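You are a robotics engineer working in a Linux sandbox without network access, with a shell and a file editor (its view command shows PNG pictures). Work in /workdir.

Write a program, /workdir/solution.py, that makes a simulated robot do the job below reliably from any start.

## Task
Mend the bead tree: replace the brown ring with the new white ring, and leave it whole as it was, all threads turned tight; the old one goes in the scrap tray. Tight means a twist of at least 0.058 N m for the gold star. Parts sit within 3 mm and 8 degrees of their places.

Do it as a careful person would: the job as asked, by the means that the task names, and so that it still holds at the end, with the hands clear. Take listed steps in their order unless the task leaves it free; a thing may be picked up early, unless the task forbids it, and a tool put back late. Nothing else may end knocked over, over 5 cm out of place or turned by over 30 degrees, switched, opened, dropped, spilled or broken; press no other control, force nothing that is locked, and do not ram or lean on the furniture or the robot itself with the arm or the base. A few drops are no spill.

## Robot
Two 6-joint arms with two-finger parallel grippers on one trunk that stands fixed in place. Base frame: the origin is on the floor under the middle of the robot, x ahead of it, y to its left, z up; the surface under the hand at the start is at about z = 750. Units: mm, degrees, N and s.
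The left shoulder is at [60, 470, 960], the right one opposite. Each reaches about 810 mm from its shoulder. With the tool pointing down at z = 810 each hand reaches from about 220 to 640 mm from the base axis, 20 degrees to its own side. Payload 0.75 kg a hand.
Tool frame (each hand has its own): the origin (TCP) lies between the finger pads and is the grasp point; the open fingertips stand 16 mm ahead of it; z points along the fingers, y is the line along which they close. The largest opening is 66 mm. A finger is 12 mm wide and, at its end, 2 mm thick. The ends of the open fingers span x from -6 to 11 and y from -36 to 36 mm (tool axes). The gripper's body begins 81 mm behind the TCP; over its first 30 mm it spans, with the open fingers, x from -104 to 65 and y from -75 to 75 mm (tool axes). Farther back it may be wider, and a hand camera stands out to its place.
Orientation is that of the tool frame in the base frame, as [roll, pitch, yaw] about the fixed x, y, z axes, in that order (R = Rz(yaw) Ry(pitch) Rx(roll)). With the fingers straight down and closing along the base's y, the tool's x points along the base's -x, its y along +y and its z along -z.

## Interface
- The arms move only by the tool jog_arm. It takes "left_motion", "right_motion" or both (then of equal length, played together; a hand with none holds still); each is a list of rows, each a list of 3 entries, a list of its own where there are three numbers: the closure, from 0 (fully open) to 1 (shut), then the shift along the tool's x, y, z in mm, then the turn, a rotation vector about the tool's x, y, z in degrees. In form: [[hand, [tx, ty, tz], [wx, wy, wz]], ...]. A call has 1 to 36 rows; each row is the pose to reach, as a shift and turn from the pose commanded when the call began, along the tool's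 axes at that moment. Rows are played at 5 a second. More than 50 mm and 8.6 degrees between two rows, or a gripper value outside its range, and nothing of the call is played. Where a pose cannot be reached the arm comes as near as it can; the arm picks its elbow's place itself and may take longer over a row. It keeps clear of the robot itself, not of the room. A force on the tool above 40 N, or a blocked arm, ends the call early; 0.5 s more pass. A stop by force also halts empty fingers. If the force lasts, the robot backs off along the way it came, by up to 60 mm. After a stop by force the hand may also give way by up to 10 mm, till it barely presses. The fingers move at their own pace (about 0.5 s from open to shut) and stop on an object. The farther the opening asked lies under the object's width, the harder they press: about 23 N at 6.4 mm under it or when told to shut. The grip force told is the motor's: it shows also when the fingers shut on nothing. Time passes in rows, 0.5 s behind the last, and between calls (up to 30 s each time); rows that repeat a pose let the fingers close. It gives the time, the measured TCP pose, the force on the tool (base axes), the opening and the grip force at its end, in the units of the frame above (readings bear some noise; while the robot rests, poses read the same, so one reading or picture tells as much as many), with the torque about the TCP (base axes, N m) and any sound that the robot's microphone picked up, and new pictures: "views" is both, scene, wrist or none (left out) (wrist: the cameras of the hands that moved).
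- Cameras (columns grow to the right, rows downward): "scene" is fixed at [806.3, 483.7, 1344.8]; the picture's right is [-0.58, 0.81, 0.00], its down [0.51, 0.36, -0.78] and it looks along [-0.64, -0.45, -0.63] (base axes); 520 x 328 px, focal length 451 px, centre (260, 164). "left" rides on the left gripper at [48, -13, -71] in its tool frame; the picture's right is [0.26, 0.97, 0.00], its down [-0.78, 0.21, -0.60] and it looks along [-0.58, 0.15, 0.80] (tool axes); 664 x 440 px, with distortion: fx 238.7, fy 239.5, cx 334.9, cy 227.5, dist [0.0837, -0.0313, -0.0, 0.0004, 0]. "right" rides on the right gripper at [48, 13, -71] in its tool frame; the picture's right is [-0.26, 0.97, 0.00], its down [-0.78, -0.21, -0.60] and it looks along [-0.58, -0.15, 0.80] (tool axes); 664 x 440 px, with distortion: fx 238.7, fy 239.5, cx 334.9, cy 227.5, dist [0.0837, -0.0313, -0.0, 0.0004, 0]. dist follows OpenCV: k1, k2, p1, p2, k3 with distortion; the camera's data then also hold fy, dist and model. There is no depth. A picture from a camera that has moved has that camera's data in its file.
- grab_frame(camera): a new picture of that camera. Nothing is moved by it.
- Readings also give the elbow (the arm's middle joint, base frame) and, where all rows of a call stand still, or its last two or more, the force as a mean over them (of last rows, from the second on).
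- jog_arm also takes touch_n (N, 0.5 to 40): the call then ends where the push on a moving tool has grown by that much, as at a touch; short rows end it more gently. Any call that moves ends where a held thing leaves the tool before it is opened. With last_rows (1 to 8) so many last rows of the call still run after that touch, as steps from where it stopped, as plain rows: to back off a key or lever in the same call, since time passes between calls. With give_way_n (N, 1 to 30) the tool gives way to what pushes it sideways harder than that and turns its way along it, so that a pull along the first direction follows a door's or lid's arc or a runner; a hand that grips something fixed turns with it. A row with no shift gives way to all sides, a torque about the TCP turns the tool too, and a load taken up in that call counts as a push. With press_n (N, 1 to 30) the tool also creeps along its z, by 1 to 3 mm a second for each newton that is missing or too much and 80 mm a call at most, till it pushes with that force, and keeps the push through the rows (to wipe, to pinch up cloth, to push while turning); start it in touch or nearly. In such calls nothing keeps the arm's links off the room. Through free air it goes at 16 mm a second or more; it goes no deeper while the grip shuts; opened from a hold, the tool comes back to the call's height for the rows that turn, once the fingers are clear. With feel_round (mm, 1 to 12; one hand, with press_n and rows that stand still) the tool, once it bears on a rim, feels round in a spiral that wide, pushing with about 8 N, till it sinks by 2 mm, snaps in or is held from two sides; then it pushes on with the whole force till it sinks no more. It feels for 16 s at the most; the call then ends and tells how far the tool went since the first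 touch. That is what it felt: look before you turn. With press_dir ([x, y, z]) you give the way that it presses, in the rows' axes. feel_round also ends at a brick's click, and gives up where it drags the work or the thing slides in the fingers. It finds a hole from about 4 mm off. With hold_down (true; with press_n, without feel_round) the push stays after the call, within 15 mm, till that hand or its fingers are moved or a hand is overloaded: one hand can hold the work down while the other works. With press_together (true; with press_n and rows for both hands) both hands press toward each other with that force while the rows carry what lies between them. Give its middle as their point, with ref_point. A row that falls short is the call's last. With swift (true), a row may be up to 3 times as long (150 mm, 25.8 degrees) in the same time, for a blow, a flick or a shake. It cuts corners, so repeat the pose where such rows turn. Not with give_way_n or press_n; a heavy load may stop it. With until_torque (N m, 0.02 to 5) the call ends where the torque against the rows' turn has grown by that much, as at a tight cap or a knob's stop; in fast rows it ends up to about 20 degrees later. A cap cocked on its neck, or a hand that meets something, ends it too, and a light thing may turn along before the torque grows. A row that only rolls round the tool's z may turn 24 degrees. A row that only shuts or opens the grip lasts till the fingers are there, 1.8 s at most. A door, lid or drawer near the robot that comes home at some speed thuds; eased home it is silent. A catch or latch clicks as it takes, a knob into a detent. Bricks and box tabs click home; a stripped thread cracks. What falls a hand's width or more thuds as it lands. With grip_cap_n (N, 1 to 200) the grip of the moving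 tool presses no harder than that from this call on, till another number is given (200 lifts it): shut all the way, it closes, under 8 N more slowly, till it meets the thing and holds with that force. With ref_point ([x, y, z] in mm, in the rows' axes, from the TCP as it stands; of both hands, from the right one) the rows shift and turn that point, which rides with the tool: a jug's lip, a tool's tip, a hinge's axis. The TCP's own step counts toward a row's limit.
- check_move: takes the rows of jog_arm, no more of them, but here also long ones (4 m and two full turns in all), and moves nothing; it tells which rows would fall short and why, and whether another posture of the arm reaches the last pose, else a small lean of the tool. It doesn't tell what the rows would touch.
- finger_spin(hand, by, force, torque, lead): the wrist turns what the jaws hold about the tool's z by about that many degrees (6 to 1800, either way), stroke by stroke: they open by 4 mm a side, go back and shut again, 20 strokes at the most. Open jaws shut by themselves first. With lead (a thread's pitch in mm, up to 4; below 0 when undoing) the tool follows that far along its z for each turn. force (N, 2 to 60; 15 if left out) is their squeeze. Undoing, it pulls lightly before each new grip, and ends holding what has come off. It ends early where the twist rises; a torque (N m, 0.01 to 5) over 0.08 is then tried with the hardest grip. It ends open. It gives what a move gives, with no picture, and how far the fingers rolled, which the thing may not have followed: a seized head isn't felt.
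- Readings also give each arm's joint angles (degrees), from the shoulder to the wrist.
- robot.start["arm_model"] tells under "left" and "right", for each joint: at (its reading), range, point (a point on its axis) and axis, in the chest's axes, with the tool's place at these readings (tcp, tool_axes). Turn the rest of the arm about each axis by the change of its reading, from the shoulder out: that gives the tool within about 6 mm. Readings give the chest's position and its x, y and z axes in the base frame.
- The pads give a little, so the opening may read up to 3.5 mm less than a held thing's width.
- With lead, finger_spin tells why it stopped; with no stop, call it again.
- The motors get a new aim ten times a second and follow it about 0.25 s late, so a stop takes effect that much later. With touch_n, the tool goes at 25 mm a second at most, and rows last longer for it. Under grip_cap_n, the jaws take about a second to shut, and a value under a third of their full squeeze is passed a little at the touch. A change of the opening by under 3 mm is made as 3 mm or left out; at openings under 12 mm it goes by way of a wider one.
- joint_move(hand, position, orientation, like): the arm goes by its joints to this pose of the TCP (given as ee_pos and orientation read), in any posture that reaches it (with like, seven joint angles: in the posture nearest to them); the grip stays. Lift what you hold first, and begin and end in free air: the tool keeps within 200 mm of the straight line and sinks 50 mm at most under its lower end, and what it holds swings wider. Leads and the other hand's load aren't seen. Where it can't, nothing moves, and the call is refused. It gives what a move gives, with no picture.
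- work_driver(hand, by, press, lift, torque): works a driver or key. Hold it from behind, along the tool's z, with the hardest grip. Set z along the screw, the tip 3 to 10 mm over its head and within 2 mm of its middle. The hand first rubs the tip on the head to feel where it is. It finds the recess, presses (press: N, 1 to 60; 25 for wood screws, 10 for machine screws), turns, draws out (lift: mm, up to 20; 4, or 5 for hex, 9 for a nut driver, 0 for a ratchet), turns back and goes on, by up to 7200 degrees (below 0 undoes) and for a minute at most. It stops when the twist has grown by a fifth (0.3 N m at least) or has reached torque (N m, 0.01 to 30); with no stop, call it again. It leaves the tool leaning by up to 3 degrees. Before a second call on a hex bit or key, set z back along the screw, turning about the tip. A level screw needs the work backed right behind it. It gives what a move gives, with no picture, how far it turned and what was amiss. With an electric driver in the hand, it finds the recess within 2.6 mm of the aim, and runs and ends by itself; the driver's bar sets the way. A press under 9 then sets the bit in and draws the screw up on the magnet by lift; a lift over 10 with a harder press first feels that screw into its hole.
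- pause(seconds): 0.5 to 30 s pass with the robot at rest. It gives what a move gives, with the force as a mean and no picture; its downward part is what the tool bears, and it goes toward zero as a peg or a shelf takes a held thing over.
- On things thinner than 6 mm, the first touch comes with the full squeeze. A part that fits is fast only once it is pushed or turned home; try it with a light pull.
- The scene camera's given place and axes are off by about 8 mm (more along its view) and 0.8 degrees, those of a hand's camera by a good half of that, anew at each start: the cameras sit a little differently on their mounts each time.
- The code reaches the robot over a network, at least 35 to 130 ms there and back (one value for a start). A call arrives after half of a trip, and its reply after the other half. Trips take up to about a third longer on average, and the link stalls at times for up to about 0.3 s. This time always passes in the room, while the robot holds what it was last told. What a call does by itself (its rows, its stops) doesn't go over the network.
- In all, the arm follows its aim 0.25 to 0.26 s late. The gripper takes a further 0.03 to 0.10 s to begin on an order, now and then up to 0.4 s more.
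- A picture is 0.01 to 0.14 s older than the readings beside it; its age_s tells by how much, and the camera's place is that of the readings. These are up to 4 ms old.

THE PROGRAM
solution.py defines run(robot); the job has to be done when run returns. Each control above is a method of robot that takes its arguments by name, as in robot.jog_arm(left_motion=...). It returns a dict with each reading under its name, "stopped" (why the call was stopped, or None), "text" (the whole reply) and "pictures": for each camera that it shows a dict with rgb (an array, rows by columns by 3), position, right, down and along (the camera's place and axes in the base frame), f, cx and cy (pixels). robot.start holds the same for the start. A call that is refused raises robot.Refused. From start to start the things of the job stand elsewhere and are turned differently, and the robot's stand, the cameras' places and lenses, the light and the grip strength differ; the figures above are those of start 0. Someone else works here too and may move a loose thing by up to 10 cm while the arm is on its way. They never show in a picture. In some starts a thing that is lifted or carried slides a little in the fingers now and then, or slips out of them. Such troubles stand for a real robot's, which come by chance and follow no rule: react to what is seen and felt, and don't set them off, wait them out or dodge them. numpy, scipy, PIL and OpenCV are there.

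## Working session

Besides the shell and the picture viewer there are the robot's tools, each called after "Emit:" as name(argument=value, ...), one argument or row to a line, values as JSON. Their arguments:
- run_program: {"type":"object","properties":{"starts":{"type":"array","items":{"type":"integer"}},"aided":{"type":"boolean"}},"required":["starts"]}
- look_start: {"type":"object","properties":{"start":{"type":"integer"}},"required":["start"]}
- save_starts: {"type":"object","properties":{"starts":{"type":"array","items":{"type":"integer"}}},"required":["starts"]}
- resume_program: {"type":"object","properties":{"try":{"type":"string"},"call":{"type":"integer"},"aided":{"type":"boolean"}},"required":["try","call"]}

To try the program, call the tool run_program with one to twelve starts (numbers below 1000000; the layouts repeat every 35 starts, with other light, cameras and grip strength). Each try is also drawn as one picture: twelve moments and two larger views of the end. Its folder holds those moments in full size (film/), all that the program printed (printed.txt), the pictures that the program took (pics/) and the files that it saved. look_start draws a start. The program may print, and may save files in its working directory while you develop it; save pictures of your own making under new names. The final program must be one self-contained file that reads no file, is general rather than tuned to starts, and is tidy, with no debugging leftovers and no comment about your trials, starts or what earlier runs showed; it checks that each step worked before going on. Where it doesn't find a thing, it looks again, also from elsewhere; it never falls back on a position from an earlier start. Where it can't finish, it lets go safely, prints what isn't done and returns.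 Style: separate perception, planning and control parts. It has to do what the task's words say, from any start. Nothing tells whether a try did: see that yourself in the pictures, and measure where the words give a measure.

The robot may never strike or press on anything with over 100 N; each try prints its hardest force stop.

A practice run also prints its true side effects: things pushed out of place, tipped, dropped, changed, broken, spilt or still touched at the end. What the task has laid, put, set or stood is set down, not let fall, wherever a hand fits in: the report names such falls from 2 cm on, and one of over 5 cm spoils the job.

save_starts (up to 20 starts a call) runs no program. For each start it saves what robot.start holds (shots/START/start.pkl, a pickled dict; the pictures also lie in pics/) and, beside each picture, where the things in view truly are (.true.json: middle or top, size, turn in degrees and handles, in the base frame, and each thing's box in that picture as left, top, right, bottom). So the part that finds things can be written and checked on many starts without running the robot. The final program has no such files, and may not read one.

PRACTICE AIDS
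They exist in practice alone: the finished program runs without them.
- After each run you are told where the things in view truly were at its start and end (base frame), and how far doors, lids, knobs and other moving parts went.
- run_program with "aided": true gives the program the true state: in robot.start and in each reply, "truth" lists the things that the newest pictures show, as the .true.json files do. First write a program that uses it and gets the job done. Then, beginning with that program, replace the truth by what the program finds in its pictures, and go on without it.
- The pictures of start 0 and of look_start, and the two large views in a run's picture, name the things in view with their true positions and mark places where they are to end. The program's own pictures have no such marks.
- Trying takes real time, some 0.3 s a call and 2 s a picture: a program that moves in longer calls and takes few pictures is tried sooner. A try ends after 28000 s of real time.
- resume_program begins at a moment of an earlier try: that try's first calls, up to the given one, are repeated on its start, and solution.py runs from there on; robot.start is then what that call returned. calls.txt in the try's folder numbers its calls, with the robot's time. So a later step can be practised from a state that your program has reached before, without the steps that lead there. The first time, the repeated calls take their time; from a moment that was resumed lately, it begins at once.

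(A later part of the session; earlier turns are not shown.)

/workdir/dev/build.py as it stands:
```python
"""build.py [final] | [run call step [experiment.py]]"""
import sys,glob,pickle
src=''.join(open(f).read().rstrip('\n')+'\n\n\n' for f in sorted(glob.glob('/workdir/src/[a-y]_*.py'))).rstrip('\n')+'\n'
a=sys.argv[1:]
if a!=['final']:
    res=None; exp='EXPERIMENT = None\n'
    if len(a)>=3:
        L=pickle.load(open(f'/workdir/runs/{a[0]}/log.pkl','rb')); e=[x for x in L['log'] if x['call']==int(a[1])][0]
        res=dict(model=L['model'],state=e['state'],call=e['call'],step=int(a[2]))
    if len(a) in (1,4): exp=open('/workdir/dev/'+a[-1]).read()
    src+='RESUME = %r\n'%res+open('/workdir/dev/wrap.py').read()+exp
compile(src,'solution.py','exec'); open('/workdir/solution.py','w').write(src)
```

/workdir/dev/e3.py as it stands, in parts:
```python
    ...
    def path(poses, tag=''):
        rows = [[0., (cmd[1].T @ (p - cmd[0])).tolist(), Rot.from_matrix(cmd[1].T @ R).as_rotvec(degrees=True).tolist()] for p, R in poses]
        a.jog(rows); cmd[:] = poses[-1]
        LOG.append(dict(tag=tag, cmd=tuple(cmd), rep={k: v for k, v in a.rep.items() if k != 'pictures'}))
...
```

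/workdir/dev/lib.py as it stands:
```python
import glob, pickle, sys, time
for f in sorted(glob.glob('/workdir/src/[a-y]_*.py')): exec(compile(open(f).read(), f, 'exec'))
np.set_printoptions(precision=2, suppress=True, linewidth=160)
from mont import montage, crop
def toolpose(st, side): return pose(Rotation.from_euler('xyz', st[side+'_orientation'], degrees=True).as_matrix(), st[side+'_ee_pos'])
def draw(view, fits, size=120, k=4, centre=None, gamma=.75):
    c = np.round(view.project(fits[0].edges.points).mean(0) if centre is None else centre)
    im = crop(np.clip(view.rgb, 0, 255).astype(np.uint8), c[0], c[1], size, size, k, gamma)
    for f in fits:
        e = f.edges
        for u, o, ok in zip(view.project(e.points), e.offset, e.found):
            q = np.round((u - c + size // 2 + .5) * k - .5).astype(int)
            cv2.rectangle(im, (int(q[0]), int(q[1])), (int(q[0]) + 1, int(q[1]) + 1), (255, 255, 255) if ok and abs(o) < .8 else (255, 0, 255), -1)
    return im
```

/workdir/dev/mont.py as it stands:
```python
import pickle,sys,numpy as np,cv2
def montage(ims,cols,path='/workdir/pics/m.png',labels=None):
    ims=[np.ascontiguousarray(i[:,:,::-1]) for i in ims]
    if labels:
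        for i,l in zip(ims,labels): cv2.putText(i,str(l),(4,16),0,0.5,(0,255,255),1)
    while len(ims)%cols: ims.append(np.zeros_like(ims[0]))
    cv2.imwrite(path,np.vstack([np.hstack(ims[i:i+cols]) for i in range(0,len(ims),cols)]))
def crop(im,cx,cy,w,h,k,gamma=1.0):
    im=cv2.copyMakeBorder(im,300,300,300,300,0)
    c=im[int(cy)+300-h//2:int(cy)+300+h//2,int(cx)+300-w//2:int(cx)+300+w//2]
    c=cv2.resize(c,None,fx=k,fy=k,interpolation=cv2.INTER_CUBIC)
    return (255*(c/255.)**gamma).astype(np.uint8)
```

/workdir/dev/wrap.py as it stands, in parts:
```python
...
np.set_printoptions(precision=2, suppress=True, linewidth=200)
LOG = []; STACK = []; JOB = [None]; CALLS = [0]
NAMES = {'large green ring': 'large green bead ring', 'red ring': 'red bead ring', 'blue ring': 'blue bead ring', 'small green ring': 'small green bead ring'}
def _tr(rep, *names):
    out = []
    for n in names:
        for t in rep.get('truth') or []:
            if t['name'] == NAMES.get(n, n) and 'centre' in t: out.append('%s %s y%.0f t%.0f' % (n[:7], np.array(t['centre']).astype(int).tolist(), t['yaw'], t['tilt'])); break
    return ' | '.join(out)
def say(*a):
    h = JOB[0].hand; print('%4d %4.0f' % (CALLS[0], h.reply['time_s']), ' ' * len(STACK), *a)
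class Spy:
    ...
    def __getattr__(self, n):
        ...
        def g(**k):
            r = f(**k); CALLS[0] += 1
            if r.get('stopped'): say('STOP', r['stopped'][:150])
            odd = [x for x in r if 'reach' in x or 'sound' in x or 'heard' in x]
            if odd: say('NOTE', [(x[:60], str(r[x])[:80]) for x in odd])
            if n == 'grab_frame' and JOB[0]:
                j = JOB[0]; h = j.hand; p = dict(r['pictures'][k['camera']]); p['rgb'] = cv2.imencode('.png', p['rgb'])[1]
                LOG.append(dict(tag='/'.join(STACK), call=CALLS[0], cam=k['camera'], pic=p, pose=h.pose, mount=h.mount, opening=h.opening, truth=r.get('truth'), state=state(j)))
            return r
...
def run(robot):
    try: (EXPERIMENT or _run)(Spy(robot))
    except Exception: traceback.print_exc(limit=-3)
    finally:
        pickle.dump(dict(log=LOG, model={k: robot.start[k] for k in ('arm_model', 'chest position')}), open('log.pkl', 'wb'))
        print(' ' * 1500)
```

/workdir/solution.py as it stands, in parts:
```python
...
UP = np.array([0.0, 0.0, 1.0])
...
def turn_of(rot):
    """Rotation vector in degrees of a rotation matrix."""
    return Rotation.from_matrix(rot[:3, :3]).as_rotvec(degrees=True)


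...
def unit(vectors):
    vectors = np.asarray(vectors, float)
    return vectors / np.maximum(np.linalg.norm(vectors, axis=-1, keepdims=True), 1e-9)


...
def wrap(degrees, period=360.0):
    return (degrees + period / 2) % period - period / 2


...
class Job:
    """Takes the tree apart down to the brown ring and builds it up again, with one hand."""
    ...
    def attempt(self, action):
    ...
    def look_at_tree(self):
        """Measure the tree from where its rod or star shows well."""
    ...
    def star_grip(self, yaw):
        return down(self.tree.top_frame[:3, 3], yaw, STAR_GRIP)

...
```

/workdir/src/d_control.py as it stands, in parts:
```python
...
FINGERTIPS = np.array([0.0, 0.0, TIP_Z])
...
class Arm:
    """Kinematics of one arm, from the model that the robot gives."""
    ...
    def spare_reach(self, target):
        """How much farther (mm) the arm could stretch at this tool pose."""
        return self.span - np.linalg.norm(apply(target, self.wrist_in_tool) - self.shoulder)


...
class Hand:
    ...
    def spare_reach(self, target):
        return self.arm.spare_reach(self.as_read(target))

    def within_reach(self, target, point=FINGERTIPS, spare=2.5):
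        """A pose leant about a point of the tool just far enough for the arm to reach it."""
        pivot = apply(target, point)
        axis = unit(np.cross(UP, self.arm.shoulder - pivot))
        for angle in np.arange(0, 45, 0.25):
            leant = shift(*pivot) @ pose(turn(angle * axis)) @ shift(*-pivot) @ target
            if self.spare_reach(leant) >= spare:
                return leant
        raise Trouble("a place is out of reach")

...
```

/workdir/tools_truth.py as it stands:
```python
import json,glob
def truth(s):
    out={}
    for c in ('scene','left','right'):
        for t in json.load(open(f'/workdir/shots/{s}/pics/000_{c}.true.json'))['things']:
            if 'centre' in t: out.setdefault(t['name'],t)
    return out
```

View /workdir/runs/014_start15/film.png

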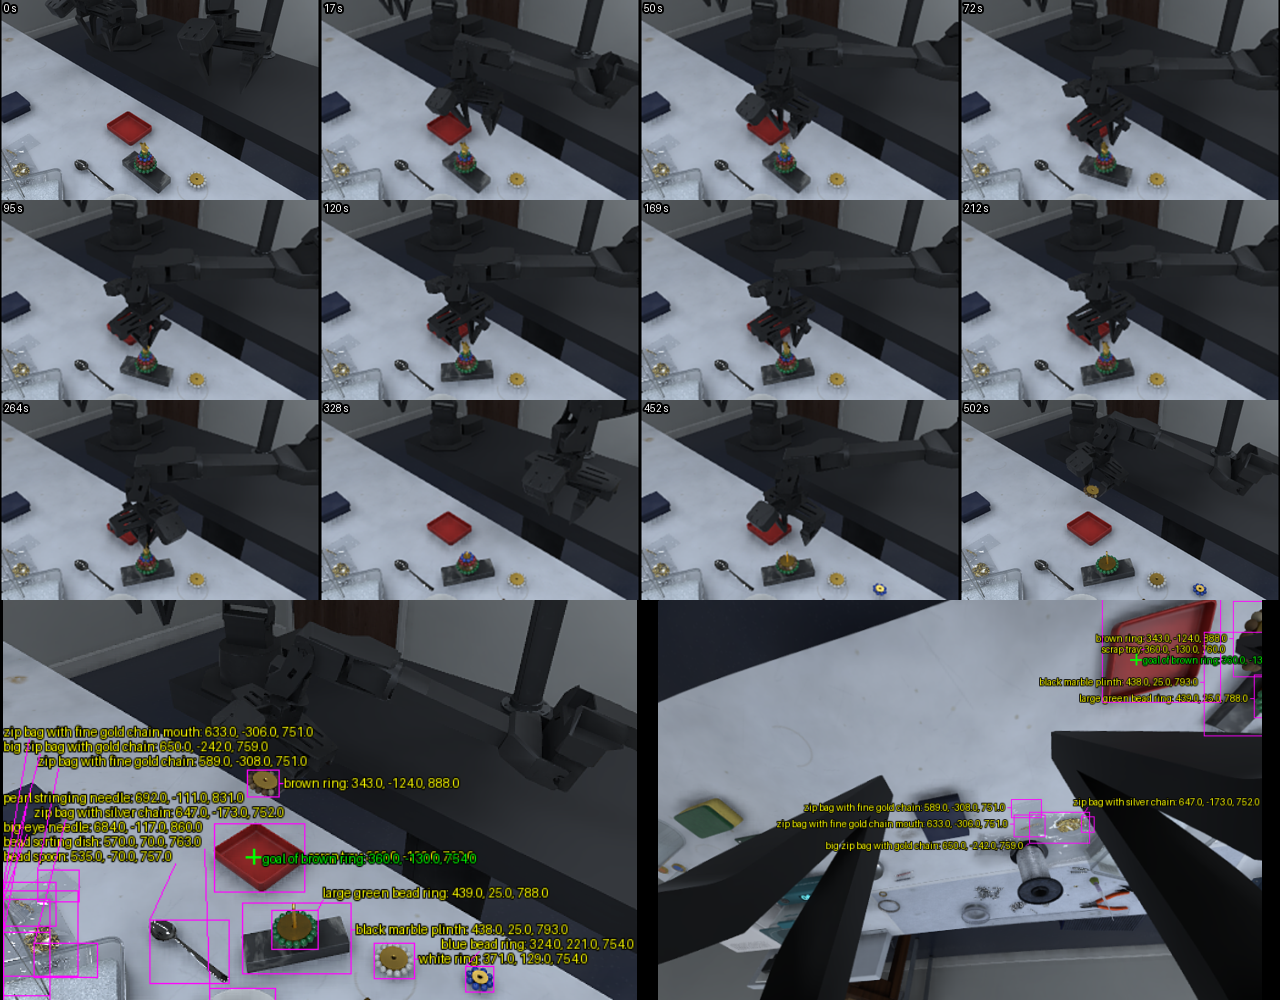

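```bash
cd /workdir && ls runs/014_start15; sed -n '12,19p;432,456p' runs/014_start15/calls.txt | cut -c1-420
```

```text
calls.txt
film
film.png
log.pkl
pics
printed.txt
solution.py
12 14.9 s jog_arm
13 15.0 s grab_frame
14 17.2 s jog_arm
15 17.3 s grab_frame
16 18.9 s jog_arm
17 19.8 s jog_arm
18 21.0 s jog_arm
19 25.2 s jog_arm
432 470.4 s jog_arm
433 470.4 s grab_frame
434 472.5 s jog_arm
435 473.6 s jog_arm
436 474.5 s jog_arm
437 476.7 s jog_arm
438 476.8 s grab_frame
439 479.0 s jog_arm
440 479.1 s grab_frame
441 481.8 s jog_arm
442 482.8 s jog_arm
443 484.8 s jog_arm
444 484.9 s grab_frame
445 487.2 s jog_arm
446 487.3 s grab_frame
447 491.8 s jog_arm
448 492.8 s jog_arm
449 496.5 s jog_arm
450 496.5 s grab_frame
451 498.8 s jog_arm
452 498.8 s grab_frame
453 501.4 s jog_arm
454 502.3 s jog_arm
```

```bash
cd /workdir && cat > /tmp/a.py <<'E'
import sys; sys.path.insert(0,'/workdir/dev'); sys.path.insert(0,'/workdir')
from lib import *
st=pickle.load(open('/workdir/shots/15/start.pkl','rb'))
print(st['arm_model'])
a=Arm(st,'left'); print(a.span,a.shoulder,a.wrist_in_tool,a.limits)
from tools_truth import truth
for s in range(35):
    T=truth(s)
    def g(n):
        for t in (T.values() if isinstance(T,dict) else T):
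            if t['name']==n: return np.array(t.get('centre',t.get('middle',[0,0,0])))[:2]
    print(s,'tree',g('black marble plinth'),'white',g('white ring'),'tray',g('scrap tray'))
E
python3 /tmp/a.py
```

```text
{'left': {'at': [51.4, 14.45, 0.01, 75.9, 0.02, 90.92, 51.11], 'range': [[-175.0, 175.0], [-104.0, 70.0], [0.0, 0.0], [2.0, 178.0], [-175.0, 175.0], [-105.0, 126.0], [-175.0, 175.0]], 'point': [[60.0, 470.0, -48.1], [60.0, 470.0, 0.0], [60.0, 470.0, 0.0], [142.7, 366.4, 275.6], [267.5, 210.1, 274.4], [329.9, 132.0, 273.8], [328.4, 133.7, 169.1]], 'axis': [[0.0, 0.0, -1.0], [0.7815, 0.6239, 0.0], [0.0, 0.0, 0.0], [0.7815, 0.6239, 0.0], [-0.6239, 0.7815, 0.0061], [0.7815, 0.6239, -0.0004], [0.0141, -0.017, 0.9998]], 'slides': [False, False, False, False, False, False, False], 'tcp': [327.1, 135.4, 74.1], 'tool_axes': [[-0.9999, 0.0042, 0.0134], [0.0044, 0.9998, 0.017], [-0.0133, 0.017, -0.9998]]}, 'right': {'at': [41.86, 12.2, 0.01, 80.97, 0.06, 88.08, 41.52], 'range': [[-175.0, 175.0], [-104.0, 70.0], [0.0, 0.0], [2.0, 178.0], [-175.0, 175.0], [-105.0, 126.0], [-175.0, 175.0]], 'point': [[60.0, -470.0, -48.1], [60.0, -470.0, 0.0], [60.0, -470.0, 0.0], [150.6, -388.9, 280.6], [299.3, -255.6, 269.6], [373.7, -189.0, 264.1], [371.9, -190.4, 159.3]], 'axis': [[0.0, 0.0, 1.0], [-0.6673, 0.7448, 0.0], [0.0, 0.0, 0.0], [-0.6673, 0.7448, 0.0], [0.7436, 0.6663, -0.0552], [-0.6673, 0.7448, 0.0011], [-0.017, -0.0137, -0.9998]], 'slides': [False, False, False, False, False, False, False], 'tcp': [370.3, -191.7, 64.4], 'tool_axes': [[-0.9999, -0.005, 0.0162], [-0.0052, 0.9999, -0.0136], [-0.0162, -0.0137, -0.9998]]}}
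605.8069071171267 [ 59.9 469.9 960. ] [  -0.14    0.   -199.75] [[-175.  175.]
 [-104.   70.]
 [   2.  178.]
 [-175.  175.]
 [-105.  126.]
 [-175.  175.]]
0 tree [490. 170.] white [407. 318.] tray [402. 128.]
1 tree [390.  70.] white [250. 236.] tray [310. -80.]
2 tree [440.  20.] white [366.   3.] tray [ 360. -130.]
3 tree [490. 170.] white [405. 178.] tray [410.  20.]
4 tree [390. 120.] white [314.  98.] tray [310. -30.]
5 tree [540. 170.] white [411. 365.] tray [460.  20.]
6 tree [390. 120.] white [314. 116.] tray [310. -30.]
7 tree [440.  20.] white [340. 186.] tray [ 360. -130.]
8 tree [440.  70.] white [481. 258.] tray [360. -80.]
9 tree [440.  20.] white [354. 195.] tray [343.  24.]
10 tree [490.  70.] white [481. 258.] tray [410. -80.]
11 tree [540. 120.] white [484. 328.] tray [460. -30.]
12 tree [390.  70.] white [269. 155.] tray [310. -80.]
13 tree [540. 120.] white [406. 185.] tray [460. -30.]
14 tree [440.  70.] white [359. 129.] tray [360. -80.]
15 tree [440.  20.] white [371. 129.] tray [ 360. -130.]
16 tree [440.  20.] white [405. 215.] tray [ 360. -130.]
17 tree [390.  20.] white [405. 157.] tray [ 310. -130.]
18 tree [390.  20.] white [273. 118.] tray [ 310. -130.]
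19 tree [340. 120.] white [233. 151.] tray [260. -30.]
20 tree [490.  70.] white [397. 172.] tray [410. -80.]
21 tree [390.  70.] white [306. 257.] tray [310. -80.]
22 tree [490. 170.] white [516. 322.] tray [410.  20.]
23 tree [440.  20.] white [444. 116.] tray [ 360. -130.]
24 tree [440.  20.] white [353. 124.] tray [ 360. -130.]
25 tree [440. 170.] white [358. 341.] tray [360.  20.]
26 tree [440.  70.] white [324. 250.] tray [360. -80.]
27 tree [390.  20.] white [300.  23.] tray [ 310. -130.]
28 tree [340.  70.] white [254. 105.] tray [260. -80.]
29 tree [390.  70.] white [243. 219.] tray [310. -80.]
30 tree [390.  20.] white [395. 198.] tray [281.  43.]
31 tree [440. 120.] white [317. 260.] tray [360. -30.]
32 tree [440. 170.] white [306. 277.] tray [343. 153.]
33 tree [390.  70.] white [292.  71.] tray [310. -80.]
34 tree [440. -30.] white [416.  88.] tray [ 360. -180.]
```

```bash
cd /workdir && python3 - <<'E'
import re
p='dev/wrap.py'; s=open(p).read()
s=s.replace("""            if r.get('stopped'): say('STOP', r['stopped'][:150])
""","""            if JOB[0] and n != 'grab_frame':
                sd = JOB[0].hand.side; MOVES.append(dict(call=CALLS[0], t=r['time_s'], tag='/'.join(STACK), q=r[sd + '_joint angles'], f=r[sd + '_ft_force'], tq=r[sd + '_wrist_torque'], pos=r[sd + '_ee_pos'], w=r[sd + '_width'], stopped=r.get('stopped'), text=r['text'] if r.get('stopped') or 'sound' in r['text'] or 'hear' in r['text'] else None))
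            if r.get('stopped'): say('STOP', r['stopped'][:110], 'q', np.round(r[JOB[0].hand.side + '_joint angles']), 'F', r[JOB[0].hand.side + '_ft_force'])
""")
s=s.replace("LOG = []; STACK","MOVES = []; LOG = []; STACK").replace("dict(log=LOG, model","dict(log=LOG, moves=MOVES, model")
open(p,'w').write(s)
p='src/d_control.py'; s=open(p).read()
s=s.replace("point=FINGERTIPS, spare=2.5)","point=FINGERTIPS, spare=10.0)")
open(p,'w').write(s)
E
cat > dev/exp.py <<'E'
def EXPERIMENT(robot):
    j = Job(robot)
    j.attempt(j.prepare)
    h = j.hand
    j.look_at_tree()
    g = j.star_grip(0)
    d = unit((j.tree.at - h.arm.shoulder) * [1, 1, 0]); t = np.cross(UP, d); l = turn_of(h.lean)
    say('RESULT', h.side, 'spare at star %.1f' % h.spare_reach(g), 'lean pitch %.1f roll %.1f' % (l @ t, l @ d), 'tree', j.tree.at, _tr(h.reply, 'large green ring'))
E
python3 dev/build.py exp.py && sed -i "s/print(' ' \* 1500)/pass/" solution.py
```

```text
(no output)
```

Emit:
run_program(
  starts=[2,7,9,10,11,13,16,20,23,24,34,69],
  aided=true,
)

```text
start 2: the program ran to its end; ended at 23 s after 23 calls; force stops 0; side effects: none; picture: runs/015_start2/film.png
truly, at the start (base frame, mm): large green bead ring middle [440.0, 20.0, 788.0], turned -90.0 degrees; white ring middle [366.0, 3.0, 754.0], turned 121.0 degrees; red bead ring middle [440.0, 20.0, 806.0], turned -90.0 degrees; blue bead ring middle [440.0, 20.0, 815.0], turned -90.0 degrees; small green bead ring middle [440.0, 20.0, 824.0], turned -90.0 degrees; gold star middle [440.0, 20.0, 845.0], turned -90.0 degrees; brown ring middle [440.0, 20.0, 797.0], turned -90.0 degrees; scrap tray top [360.0, -130.0, 754.0], turned -90.0 degrees; scrap tray middle [360.0, -130.0, 760.0], turned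 -90.0 degrees; bead spoon middle [535.0, -70.0, 757.0], turned -85.0 degrees; black marble plinth middle [440.0, 20.0, 793.0], turned -90.0 degrees; big-eye needle middle [684.0, -117.0, 860.0], turned -120.0 degrees; zip bag with fine gold chain middle [589.0, -308.0, 751.0], turned -90.0 degrees; pearl stringing needle middle [692.0, -111.0, 831.0], turned -120.0 degrees; zip bag with silver chain middle [647.0, -173.0, 752.0], turned -90.0 degrees; big zip bag with gold chain middle [650.0, -242.0, 759.0], turned -90.0 degrees
truly, at the end (base frame, mm): large green bead ring middle [440.0, 20.0, 788.0], turned -90.0 degrees; white ring middle [366.0, 3.0, 754.0], turned 121.0 degrees; red bead ring middle [440.0, 20.0, 806.0], turned -90.0 degrees; blue bead ring middle [440.0, 20.0, 815.0], turned -90.0 degrees; small green bead ring middle [440.0, 20.0, 824.0], turned -90.0 degrees; gold star middle [440.0, 20.0, 845.0], turned -90.0 degrees; brown ring middle [440.0, 20.0, 797.0], turned -90.0 degrees; scrap tray top [360.0, -130.0, 754.0], turned -90.0 degrees; black marble plinth middle [440.0, 20.0, 793.0], turned -90.0 degrees; bead sorting dish middle [570.0, 70.0, 763.0], turned -90.0 degrees; bead spoon middle [535.0, -70.0, 757.0], turned -85.0 degrees; scrap tray middle [360.0, -130.0, 760.0], turned -90.0 degrees; steel weighing cup middle [610.0, 175.0, 770.0], turned -90.0 degrees; big-eye needle middle [684.0, -117.0, 860.0], turned -120.0 degrees; pearl stringing needle middle [692.0, -111.0, 831.0], turned -120.0 degrees; short darning needle middle [716.0, -65.0, 817.0], turned -120.0 degrees
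truly, parts that move: tare key slides from 0 (shut) to 2 (open) mm: -0 at the start, -0 to -0 on the way, -0 at the end; zip bag with fine gold chain mouth turns from -60 (shut) to 60 (open) degrees: -0 at the start, -0 to -0 on the way, -0 at the end
   0    0  prepare
  11   13   mount left [ 42.81 -15.94 -66.23]
  11   13   find_tree
  15   17       ~ survey  0.72 [433.39  22.83 786.89] [4.02 1.96] 0.8 0.7 0.6 0.8 0.7 0.7
  15   17    survey True [441.93  26.99 788.24] lean [ 1.96 -4.03  0.  ] off [ 0.39  0.16 -0.29 -0.    0.4   0.15  0.02  0.03  0.05 -0.04 -0.21 -0.11] black m [440, 20, 793] y-90 t0
  19   20       ~ survey  0.73 [442.14  25.4  789.57] [-0.7   0.12] 0.8 0.8 0.7 0.8 0.7 0.6
  19   20    survey True [440.87  25.61 789.43] lean [ 2.08 -3.33 -0.02] off [ 0.05  0.25 -0.41  0.03  0.27  0.2  -0.01  0.05  0.1   0.01  0.   -0.19] black m [440, 20, 793] y-90 t0
  23   23     ~ survey  0.73 [441.08  25.99 789.31] [ 0.25 -0.09] 0.8 0.7 0.7 0.8 0.7 0.7
  23   23  survey True [441.49  25.85 789.38] lean [ 1.99 -3.57 -0.01] off [ 0.16  0.12 -0.37 -0.02  0.4   0.07  0.04  0.05  0.09  0.02 -0.12 -0.09] black m [440, 20, 793] y-90 t0
  23   23  RESULT left spare at star 8.7 lean pitch -0.8 roll 4.0 tree [441.49  25.85 789.38] large g [440, 20, 788] y-90 t0

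start 7: the program ran to its end; ended at 23 s after 23 calls; force stops 0; side effects: none; picture: runs/015_start7/film.png
truly, at the start (base frame, mm): large green bead ring middle [440.0, 20.0, 788.0], turned -90.0 degrees; white ring middle [340.0, 186.0, 754.0], turned 141.0 degrees; red bead ring middle [440.0, 20.0, 806.0], turned -90.0 degrees; blue bead ring middle [440.0, 20.0, 815.0], turned -90.0 degrees; small green bead ring middle [440.0, 20.0, 824.0], turned -90.0 degrees; gold star middle [440.0, 20.0, 845.0], turned -90.0 degrees; brown ring middle [440.0, 20.0, 797.0], turned -90.0 degrees; scrap tray top [360.0, -130.0, 754.0], turned -90.0 degrees; black marble plinth middle [440.0, 20.0, 793.0], turned -90.0 degrees; scrap tray middle [360.0, -130.0, 760.0], turned -90.0 degrees; tare key middle [544.0, 259.0, 768.0], slid to -0.0 (shut 0.0, open 2.0); bead sorting dish middle [570.0, 70.0, 763.0], turned -90.0 degrees; steel weighing cup middle [610.0, 175.0, 770.0], turned -90.0 degrees; gram scale middle [598.0, 300.0, 761.0], turned -90.0 degrees; bead spoon middle [535.0, -70.0, 757.0], turned -85.0 degrees; big-eye needle middle [684.0, -117.0, 860.0], turned -120.0 degrees
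truly, at the end (base frame, mm): large green bead ring middle [440.0, 20.0, 788.0], turned -90.0 degrees; white ring middle [340.0, 186.0, 754.0], turned 141.0 degrees; red bead ring middle [440.0, 20.0, 806.0], turned -90.0 degrees; blue bead ring middle [440.0, 20.0, 815.0], turned -90.0 degrees; small green bead ring middle [440.0, 20.0, 824.0], turned -90.0 degrees; gold star middle [440.0, 20.0, 845.0], turned -90.0 degrees; brown ring middle [440.0, 20.0, 797.0], turned -90.0 degrees; scrap tray top [360.0, -130.0, 754.0], turned -90.0 degrees; black marble plinth middle [440.0, 20.0, 793.0], turned -90.0 degrees; bead sorting dish middle [570.0, 70.0, 763.0], turned -90.0 degrees; bead spoon middle [535.0, -70.0, 757.0], turned -85.0 degrees; scrap tray middle [360.0, -130.0, 760.0], turned -90.0 degrees; steel weighing cup middle [610.0, 175.0, 770.0], turned -90.0 degrees; tare key middle [544.0, 259.0, 768.0], slid to -0.0 (shut 0.0, open 2.0); big-eye needle middle [684.0, -117.0, 860.0], turned -120.0 degrees; pearl stringing needle middle [692.0, -111.0, 831.0], turned -120.0 degrees
truly, parts that move: tare key slides from 0 (shut) to 2 (open) mm: -0 at the start, -0 to -0 on the way, -0 at the end
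   0    0  prepare
  11   13   mount left [ 47.19 -10.85 -73.09]
  11   13   find_tree
  15   17       ~ survey  0.75 [443.28  16.73 784.46] [-2.47  0.25] 0.8 0.8 0.7 0.8 0.8 0.7
  15   17    survey True [437.89  17.27 784.1 ] lean [0.25 2.47 0.  ] off [-0.34  0.16 -0.69  0.08  0.15  0.15  0.1   0.01  0.18 -0.07  0.22 -0.12] black m [440, 20, 793] y-90 t0
  19   20       ~ survey  0.76 [437.36  17.75 784.14] [ 1.07 -0.27] 0.8 0.8 0.7 0.8 0.7 0.8
  19   20    survey True [439.23  17.29 784.49] lean [-0.02  1.39 -0.  ] off [ 0.31 -0.02 -0.29 -0.12  0.42  0.06  0.24  0.    0.25 -0.01 -0.33  0.03] black m [440, 20, 793] y-90 t0
  23   23     ~ survey  0.75 [439.58  17.15 784.66] [-0.38  0.22] 0.8 0.7 0.7 0.7 0.7 0.8
  23   23  survey True [438.93  17.53 784.56] lean [ 0.2   1.78 -0.  ] off [ 0.04  0.16 -0.45 -0.01  0.31  0.21  0.12  0.05  0.31 -0.05 -0.12 -0.13] black m [440, 20, 793] y-90 t0
  23   23  RESULT left spare at star 12.3 lean pitch 1.3 roll -1.2 tree [438.93  17.53 784.56] large g [440, 20, 788] y-90 t0

start 9: the program ran to its end; ended at 24 s after 23 calls; force stops 0; side effects: none; picture: runs/015_start9/film.png
truly, at the start (base frame, mm): large green bead ring middle [440.0, 20.0, 788.0], turned -90.0 degrees; white ring middle [354.0, 195.0, 754.0], turned -108.0 degrees; red bead ring middle [440.0, 20.0, 806.0], turned -90.0 degrees; blue bead ring middle [440.0, 20.0, 815.0], turned -90.0 degrees; small green bead ring middle [440.0, 20.0, 824.0], turned -90.0 degrees; gold star middle [440.0, 20.0, 845.0], turned -90.0 degrees; brown ring middle [440.0, 20.0, 797.0], turned -90.0 degrees; scrap tray top [343.0, 24.0, 754.0], turned 79.0 degrees; scrap tray middle [343.0, 24.0, 760.0], turned 79.0 degrees; black marble plinth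 middle [440.0, 20.0, 793.0], turned -90.0 degrees; bead spoon middle [535.0, -70.0, 757.0], turned -85.0 degrees; tare key middle [544.0, 259.0, 768.0], slid to -0.0 (shut 0.0, open 2.0); bead sorting dish middle [570.0, 70.0, 763.0], turned -90.0 degrees; big-eye needle middle [684.0, -117.0, 860.0], turned -120.0 degrees; steel weighing cup middle [610.0, 175.0, 770.0], turned -90.0 degrees; pearl stringing needle middle [692.0, -111.0, 831.0], turned -120.0 degrees
truly, at the end (base frame, mm): large green bead ring middle [440.0, 20.0, 788.0], turned -90.0 degrees; white ring middle [354.0, 195.0, 754.0], turned -108.0 degrees; red bead ring middle [440.0, 20.0, 806.0], turned -90.0 degrees; blue bead ring middle [440.0, 20.0, 815.0], turned -90.0 degrees; small green bead ring middle [440.0, 20.0, 824.0], turned -90.0 degrees; gold star middle [440.0, 20.0, 845.0], turned -90.0 degrees; brown ring middle [440.0, 20.0, 797.0], turned -90.0 degrees; scrap tray top [343.0, 24.0, 754.0], turned 79.0 degrees; black marble plinth middle [440.0, 20.0, 793.0], turned -90.0 degrees; scrap tray middle [343.0, 24.0, 760.0], turned 79.0 degrees; bead sorting dish middle [570.0, 70.0, 763.0], turned -90.0 degrees; bead spoon middle [535.0, -70.0, 757.0], turned -85.0 degrees; steel weighing cup middle [610.0, 175.0, 770.0], turned -90.0 degrees; tare key middle [544.0, 259.0, 768.0], slid to -0.0 (shut 0.0, open 2.0); short darning needle middle [716.0, -65.0, 817.0], turned -120.0 degrees; long upholstery needle middle [727.0, -52.0, 847.0], turned -120.0 degrees
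truly, parts that move: tare key slides from 0 (shut) to 2 (open) mm: -0 at the start, -0 to -0 on the way, -0 at the end; zip bag with fine gold chain mouth turns from -60 (shut) to 60 (open) degrees: -0 at the start, -0 to -0 on the way, -0 at the end
   0    0  prepare
  11   14   mount left [ 42.09 -11.69 -71.66]
  11   14   find_tree
  15   17       ~ survey  0.77 [449.69  24.55 780.98] [-5.33 -3.42] 0.8 0.8 0.8 0.9 0.9 0.6
  15   17    survey True [437.73  16.88 781.28] lean [-3.43  5.34  0.  ] off [-0.28  0.13 -0.7   0.06 -0.06  0.14  0.03  0.04  0.16  0.    0.3  -0.14] black m [440, 20, 793] y-90 t0
  19   21       ~ survey  0.79 [439.52  15.03 783.41] [ 0.92 -0.05] 0.8 0.8 0.7 0.9 0.9 0.8
  19   21    survey True [441.16  14.94 783.72] lean [-3.48  4.42 -0.03] off [ 0.43 -0.03 -0.19 -0.08  0.27  0.11  0.18 -0.    0.18  0.02 -0.31 -0.01] black m [440, 20, 793] y-90 t0
  23   24     ~ survey  0.77 [441.12  15.65 783.67] [-0.42  0.11] 0.8 0.9 0.7 0.9 0.8 0.6
  23   24  survey True [440.41  15.83 783.56] lean [-3.37  4.84 -0.01] off [ 0.12  0.11 -0.45 -0.02  0.13  0.13  0.11  0.01  0.18  0.01 -0.03 -0.09] black m [440, 20, 793] y-90 t0
  23   24  RESULT left spare at star 7.2 lean pitch 0.5 roll -5.9 tree [440.41  15.83 783.56] large g [440, 20, 788] y-90 t0

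start 10: the program ran to its end; ended at 26 s after 23 calls; force stops 0; side effects: none; picture: runs/015_start10/film.png
truly, at the start (base frame, mm): large green bead ring middle [490.0, 70.0, 788.0], turned -90.0 degrees; white ring middle [481.0, 258.0, 754.0], turned -86.0 degrees; red bead ring middle [490.0, 70.0, 806.0], turned -90.0 degrees; blue bead ring middle [490.0, 70.0, 815.0], turned -90.0 degrees; small green bead ring middle [490.0, 70.0, 824.0], turned -90.0 degrees; gold star middle [490.0, 70.0, 845.0], turned -90.0 degrees; brown ring middle [490.0, 70.0, 797.0], turned -90.0 degrees; scrap tray top [410.0, -80.0, 754.0], turned -90.0 degrees; scrap tray middle [410.0, -80.0, 760.0], turned -90.0 degrees; black marble plinth middle [490.0, 70.0, 793.0], turned -90.0 degrees; bead sorting dish middle [620.0, 120.0, 763.0], turned -90.0 degrees; tare key middle [594.0, 309.0, 768.0], slid to -0.0 (shut 0.0, open 2.0); bead spoon middle [585.0, -20.0, 757.0], turned -85.0 degrees
truly, at the end (base frame, mm): large green bead ring middle [490.0, 70.0, 788.0], turned -90.0 degrees; white ring middle [481.0, 258.0, 754.0], turned -86.0 degrees; red bead ring middle [490.0, 70.0, 806.0], turned -90.0 degrees; blue bead ring middle [490.0, 70.0, 815.0], turned -90.0 degrees; small green bead ring middle [490.0, 70.0, 824.0], turned -90.0 degrees; gold star middle [490.0, 70.0, 845.0], turned -90.0 degrees; brown ring middle [490.0, 70.0, 797.0], turned -90.0 degrees; scrap tray top [410.0, -80.0, 754.0], turned -90.0 degrees; black marble plinth middle [490.0, 70.0, 793.0], turned -90.0 degrees; bead sorting dish middle [620.0, 120.0, 763.0], turned -90.0 degrees; bead spoon middle [585.0, -20.0, 757.0], turned -85.0 degrees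; scrap tray middle [410.0, -80.0, 760.0], turned -90.0 degrees; steel weighing cup middle [660.0, 225.0, 770.0], turned -90.0 degrees; big-eye needle middle [734.0, -67.0, 860.0], turned -120.0 degrees; pearl stringing needle middle [742.0, -61.0, 831.0], turned -120.0 degrees; short darning needle middle [766.0, -15.0, 817.0], turned -120.0 degrees
truly, parts that move: tare key slides from 0 (shut) to 2 (open) mm: -0 at the start, -0 to -0 on the way, -0 at the end
   0    0  prepare
  11   14   mount left [ 43.97  -6.04 -63.97]
  11   14   find_tree
  15   18       ~ survey  0.76 [489.66  72.17 784.61] [ 0.17 -0.27] 0.8 0.8 0.7 0.8 0.8 0.7
  15   18    survey True [490.03  71.57 784.66] lean [-0.27 -0.17  0.  ] off [ 0.06  0.16 -0.39  0.02  0.26  0.12  0.01 -0.    0.05  0.02  0.   -0.12] black m [490, 70, 793] y-90 t0
  19   22       ~ survey  0.76 [490.    71.93 785.12] [ 0.23 -0.17] 0.8 0.8 0.7 0.8 0.8 0.7
  19   22    survey True [490.38  71.65 785.19] lean [-0.44 -0.4  -0.  ] off [ 0.24  0.07 -0.32 -0.06  0.33  0.06  0.11  0.01  0.22 -0.03 -0.21 -0.02] black m [490, 70, 793] y-90 t0
  23   26     ~ survey  0.77 [490.38  71.31 784.99] [-0.23  0.02] 0.8 0.8 0.7 0.8 0.8 0.7
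  23   26  survey True [489.96  71.35 784.94] lean [-0.42 -0.17  0.  ] off [ 0.14  0.   -0.33 -0.07  0.32  0.08  0.1   0.02  0.14  0.05 -0.13 -0.03] black m [490, 70, 793] y-90 t0
  23   26  RESULT left spare at star 10.3 lean pitch -0.4 roll -0.2 tree [489.96  71.35 784.94] large g [490, 70, 788] y-90 t0

start 11: the program ran to its end; ended at 25 s after 23 calls; force stops 0; side effects: none; picture: runs/015_start11/film.png
truly, at the start (base frame, mm): large green bead ring middle [540.0, 120.0, 788.0], turned -90.0 degrees; white ring middle [484.0, 328.0, 754.0], turned 60.0 degrees; red bead ring middle [540.0, 120.0, 806.0], turned -90.0 degrees; blue bead ring middle [540.0, 120.0, 815.0], turned -90.0 degrees; small green bead ring middle [540.0, 120.0, 824.0], turned -90.0 degrees; gold star middle [540.0, 120.0, 845.0], turned -90.0 degrees; brown ring middle [540.0, 120.0, 797.0], turned -90.0 degrees; scrap tray top [460.0, -30.0, 754.0], turned -90.0 degrees; scrap tray middle [460.0, -30.0, 760.0], turned -90.0 degrees; black marble plinth middle [540.0, 120.0, 793.0], turned -90.0 degrees; bead spoon middle [635.0, 30.0, 757.0], turned -85.0 degrees; zip bag with fine gold chain middle [689.0, -208.0, 751.0], turned -90.0 degrees
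truly, at the end (base frame, mm): large green bead ring middle [540.0, 120.0, 788.0], turned -90.0 degrees; white ring middle [484.0, 328.0, 754.0], turned 60.0 degrees; red bead ring middle [540.0, 120.0, 806.0], turned -90.0 degrees; blue bead ring middle [540.0, 120.0, 815.0], turned -90.0 degrees; small green bead ring middle [540.0, 120.0, 824.0], turned -90.0 degrees; gold star middle [540.0, 120.0, 845.0], turned -90.0 degrees; brown ring middle [540.0, 120.0, 797.0], turned -90.0 degrees; scrap tray top [460.0, -30.0, 754.0], turned -90.0 degrees; black marble plinth middle [540.0, 120.0, 793.0], turned -90.0 degrees; bead sorting dish middle [670.0, 170.0, 763.0], turned -90.0 degrees; bead spoon middle [635.0, 30.0, 757.0], turned -85.0 degrees; scrap tray middle [460.0, -30.0, 760.0], turned -90.0 degrees; steel weighing cup middle [710.0, 275.0, 770.0], turned -90.0 degrees; big-eye needle middle [784.0, -17.0, 860.0], turned -120.0 degrees; pearl stringing needle middle [792.0, -11.0, 831.0], turned -120.0 degrees; short darning needle middle [816.0, 35.0, 817.0], turned -120.0 degrees
truly, parts that move: tare key slides from 0 (shut) to 2 (open) mm: -0 at the start, -0 to -0 on the way, -0 at the end
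   0    0  prepare
  11   14   mount left [ 44.27 -10.71 -67.38]
  11   14   find_tree
  15   18       ~ survey  0.76 [542.33 128.43 784.  ] [ 0.35 -2.88] 0.7 0.8 0.7 0.8 0.8 0.7
  15   18    survey True [543.11 122.14 784.44] lean [-2.88 -0.35  0.  ] off [-0.04  0.03 -0.43 -0.09  0.18  0.05  0.07 -0.05  0.18 -0.05  0.01  0.04] black m [540, 120, 793] y-90 t0
  19   22       ~ survey  0.79 [543.4  122.09 785.19] [0.19 0.38] 0.8 0.8 0.7 0.8 0.9 0.8
  19   22    survey True [543.74 122.79 785.25] lean [-2.5  -0.54 -0.01] off [ 0.22  0.21 -0.31  0.09  0.29  0.17  0.09  0.07  0.19 -0.1  -0.17 -0.16] black m [540, 120, 793] y-90 t0
  23   25     ~ survey  0.80 [543.38 122.79 784.93] [ 0.01 -0.25] 0.8 0.9 0.7 0.8 0.8 0.9
  23   25  survey True [543.39 122.34 784.95] lean [-2.75 -0.55 -0.  ] off [ 0.24  0.03 -0.25 -0.08  0.3   0.14  0.17  0.01  0.22  0.02 -0.25 -0.04] black m [540, 120, 793] y-90 t0
  23   25  RESULT left spare at star -4.4 lean pitch -2.1 roll -1.9 tree [543.39 122.34 784.95] large g [540, 120, 788] y-90 t0

start 13: the program ran to its end; ended at 24 s after 23 calls; force stops 0; side effects: none; picture: runs/015_start13/film.png
truly, at the start (base frame, mm): large green bead ring middle [540.0, 120.0, 788.0], turned -90.0 degrees; white ring middle [406.0, 185.0, 754.0], turned 133.0 degrees; red bead ring middle [540.0, 120.0, 806.0], turned -90.0 degrees; blue bead ring middle [540.0, 120.0, 815.0], turned -90.0 degrees; small green bead ring middle [540.0, 120.0, 824.0], turned -90.0 degrees; gold star middle [540.0, 120.0, 845.0], turned -90.0 degrees; brown ring middle [540.0, 120.0, 797.0], turned -90.0 degrees; scrap tray top [460.0, -30.0, 754.0], turned -90.0 degrees; scrap tray middle [460.0, -30.0, 760.0], turned -90.0 degrees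; black marble plinth middle [540.0, 120.0, 793.0], turned -90.0 degrees; bead spoon middle [635.0, 30.0, 757.0], turned -85.0 degrees; tare key middle [644.0, 359.0, 768.0], slid to -0.0 (shut 0.0, open 2.0)
truly, at the end (base frame, mm): large green bead ring middle [540.0, 120.0, 788.0], turned -90.0 degrees; white ring middle [406.0, 185.0, 754.0], turned 133.0 degrees; red bead ring middle [540.0, 120.0, 806.0], turned -90.0 degrees; blue bead ring middle [540.0, 120.0, 815.0], turned -90.0 degrees; small green bead ring middle [540.0, 120.0, 824.0], turned -90.0 degrees; gold star middle [540.0, 120.0, 845.0], turned -90.0 degrees; brown ring middle [540.0, 120.0, 797.0], turned -90.0 degrees; scrap tray top [460.0, -30.0, 754.0], turned -90.0 degrees; black marble plinth middle [540.0, 120.0, 793.0], turned -90.0 degrees; bead sorting dish middle [670.0, 170.0, 763.0], turned -90.0 degrees; bead spoon middle [635.0, 30.0, 757.0], turned -85.0 degrees; scrap tray middle [460.0, -30.0, 760.0], turned -90.0 degrees; steel weighing cup middle [710.0, 275.0, 770.0], turned -90.0 degrees; big-eye needle middle [784.0, -17.0, 860.0], turned -120.0 degrees; pearl stringing needle middle [792.0, -11.0, 831.0], turned -120.0 degrees; short darning needle middle [816.0, 35.0, 817.0], turned -120.0 degrees
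truly, parts that move: tare key slides from 0 (shut) to 2 (open) mm: -0 at the start, -0 to -0 on the way, -0 at the end
   0    0  prepare
  11   13   mount left [ 43.08 -15.98 -69.69]
  11   13   find_tree
  15   17       ~ survey  0.74 [542.84 118.22 785.59] [-1.77  0.1 ] 0.7 0.8 0.7 0.8 0.7 0.7
  15   17    survey True [538.98 118.44 785.1 ] lean [0.1  1.77 0.  ] off [-0.29  0.18 -0.66  0.01  0.02  0.17 -0.02  0.02  0.05  0.06  0.32 -0.15] black m [540, 120, 793] y-90 t0
  19   20       ~ survey  0.74 [539.16 118.1  785.59] [ 0.63 -0.03] 0.8 0.7 0.7 0.8 0.8 0.7
  19   20    survey True [540.27 118.06 785.78] lean [0.07 1.14 0.  ] off [ 0.24  0.12 -0.36 -0.01  0.31  0.17  0.04  0.01  0.06  0.07 -0.1  -0.13] black m [540, 120, 793] y-90 t0
  23   24     ~ survey  0.75 [540.03 118.19 785.5 ] [ 0.02 -0.05] 0.8 0.8 0.7 0.8 0.8 0.7
  23   24  survey True [540.07 118.09 785.51] lean [ 0.02  1.12 -0.  ] off [ 0.18  0.13 -0.49 -0.04  0.25  0.15  0.09  0.02  0.12 -0.04 -0.05 -0.08] black m [540, 120, 793] y-90 t0
  23   24  RESULT left spare at star 5.6 lean pitch 0.9 roll -0.6 tree [540.07 118.09 785.51] large g [540, 120, 788] y-90 t0

start 16: the program ran to its end; ended at 26 s after 23 calls; force stops 0; side effects: none; picture: runs/015_start16/film.png
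truly, at the start (base frame, mm): large green bead ring middle [440.0, 20.0, 788.0], turned -90.0 degrees; white ring middle [405.0, 215.0, 754.0], turned -153.0 degrees; red bead ring middle [440.0, 20.0, 806.0], turned -90.0 degrees; blue bead ring middle [440.0, 20.0, 815.0], turned -90.0 degrees; small green bead ring middle [440.0, 20.0, 824.0], turned -90.0 degrees; gold star middle [440.0, 20.0, 845.0], turned -90.0 degrees; brown ring middle [440.0, 20.0, 797.0], turned -90.0 degrees; scrap tray top [360.0, -130.0, 754.0], turned -90.0 degrees; black marble plinth middle [440.0, 20.0, 793.0], turned -90.0 degrees; scrap tray middle [360.0, -130.0, 760.0], turned -90.0 degrees; tare key middle [544.0, 259.0, 768.0], slid to -0.0 (shut 0.0, open 2.0); bead sorting dish middle [570.0, 70.0, 763.0], turned -90.0 degrees; steel weighing cup middle [610.0, 175.0, 770.0], turned -90.0 degrees; bead spoon middle [535.0, -70.0, 757.0], turned -85.0 degrees; gram scale middle [598.0, 300.0, 761.0], turned -90.0 degrees
truly, at the end (base frame, mm): large green bead ring middle [440.0, 20.0, 788.0], turned -90.0 degrees; white ring middle [405.0, 215.0, 754.0], turned -153.0 degrees; red bead ring middle [440.0, 20.0, 806.0], turned -90.0 degrees; blue bead ring middle [440.0, 20.0, 815.0], turned -90.0 degrees; small green bead ring middle [440.0, 20.0, 824.0], turned -90.0 degrees; gold star middle [440.0, 20.0, 845.0], turned -90.0 degrees; brown ring middle [440.0, 20.0, 797.0], turned -90.0 degrees; scrap tray top [360.0, -130.0, 754.0], turned -90.0 degrees; black marble plinth middle [440.0, 20.0, 793.0], turned -90.0 degrees; bead sorting dish middle [570.0, 70.0, 763.0], turned -90.0 degrees; bead spoon middle [535.0, -70.0, 757.0], turned -85.0 degrees;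 scrap tray middle [360.0, -130.0, 760.0], turned -90.0 degrees; steel weighing cup middle [610.0, 175.0, 770.0], turned -90.0 degrees; big-eye needle middle [684.0, -117.0, 860.0], turned -120.0 degrees; short darning needle middle [716.0, -65.0, 817.0], turned -120.0 degrees; long upholstery needle middle [727.0, -52.0, 847.0], turned -120.0 degrees
truly, parts that move: tare key slides from 0 (shut) to 2 (open) mm: -0 at the start, -0 to -0 on the way, -0 at the end; zip bag with fine gold chain mouth turns from -60 (shut) to 60 (open) degrees: -0 at the start, -0 to -0 on the way, -0 at the end
   0    0  prepare
  11   14   mount left [ 53.66 -12.45 -74.4 ]
  11   14   find_tree
  15   19       ~ survey  0.70 [439.16  26.61 783.4 ] [ 0.9 -0.9] 0.7 0.7 0.7 0.8 0.7 0.6
  15   19    survey True [441.1   24.66 783.6 ] lean [-0.9 -0.9  0. ] off [-0.04  0.05 -0.52 -0.    0.04  0.04 -0.04 -0.05 -0.04  0.11  0.21 -0.06] black m [440, 20, 793] y-90 t0
  19   22       ~ survey  0.70 [441.2   24.04 784.09] [0.69 0.17] 0.7 0.7 0.6 0.7 0.7 0.7
  19   22    survey True [442.46  24.36 784.28] lean [-0.73 -1.58 -0.01] off [ 0.21  0.1  -0.39  0.02  0.28  0.1   0.05  0.03 -0.05  0.03 -0.03 -0.1 ] black m [440, 20, 793] y-90 t0
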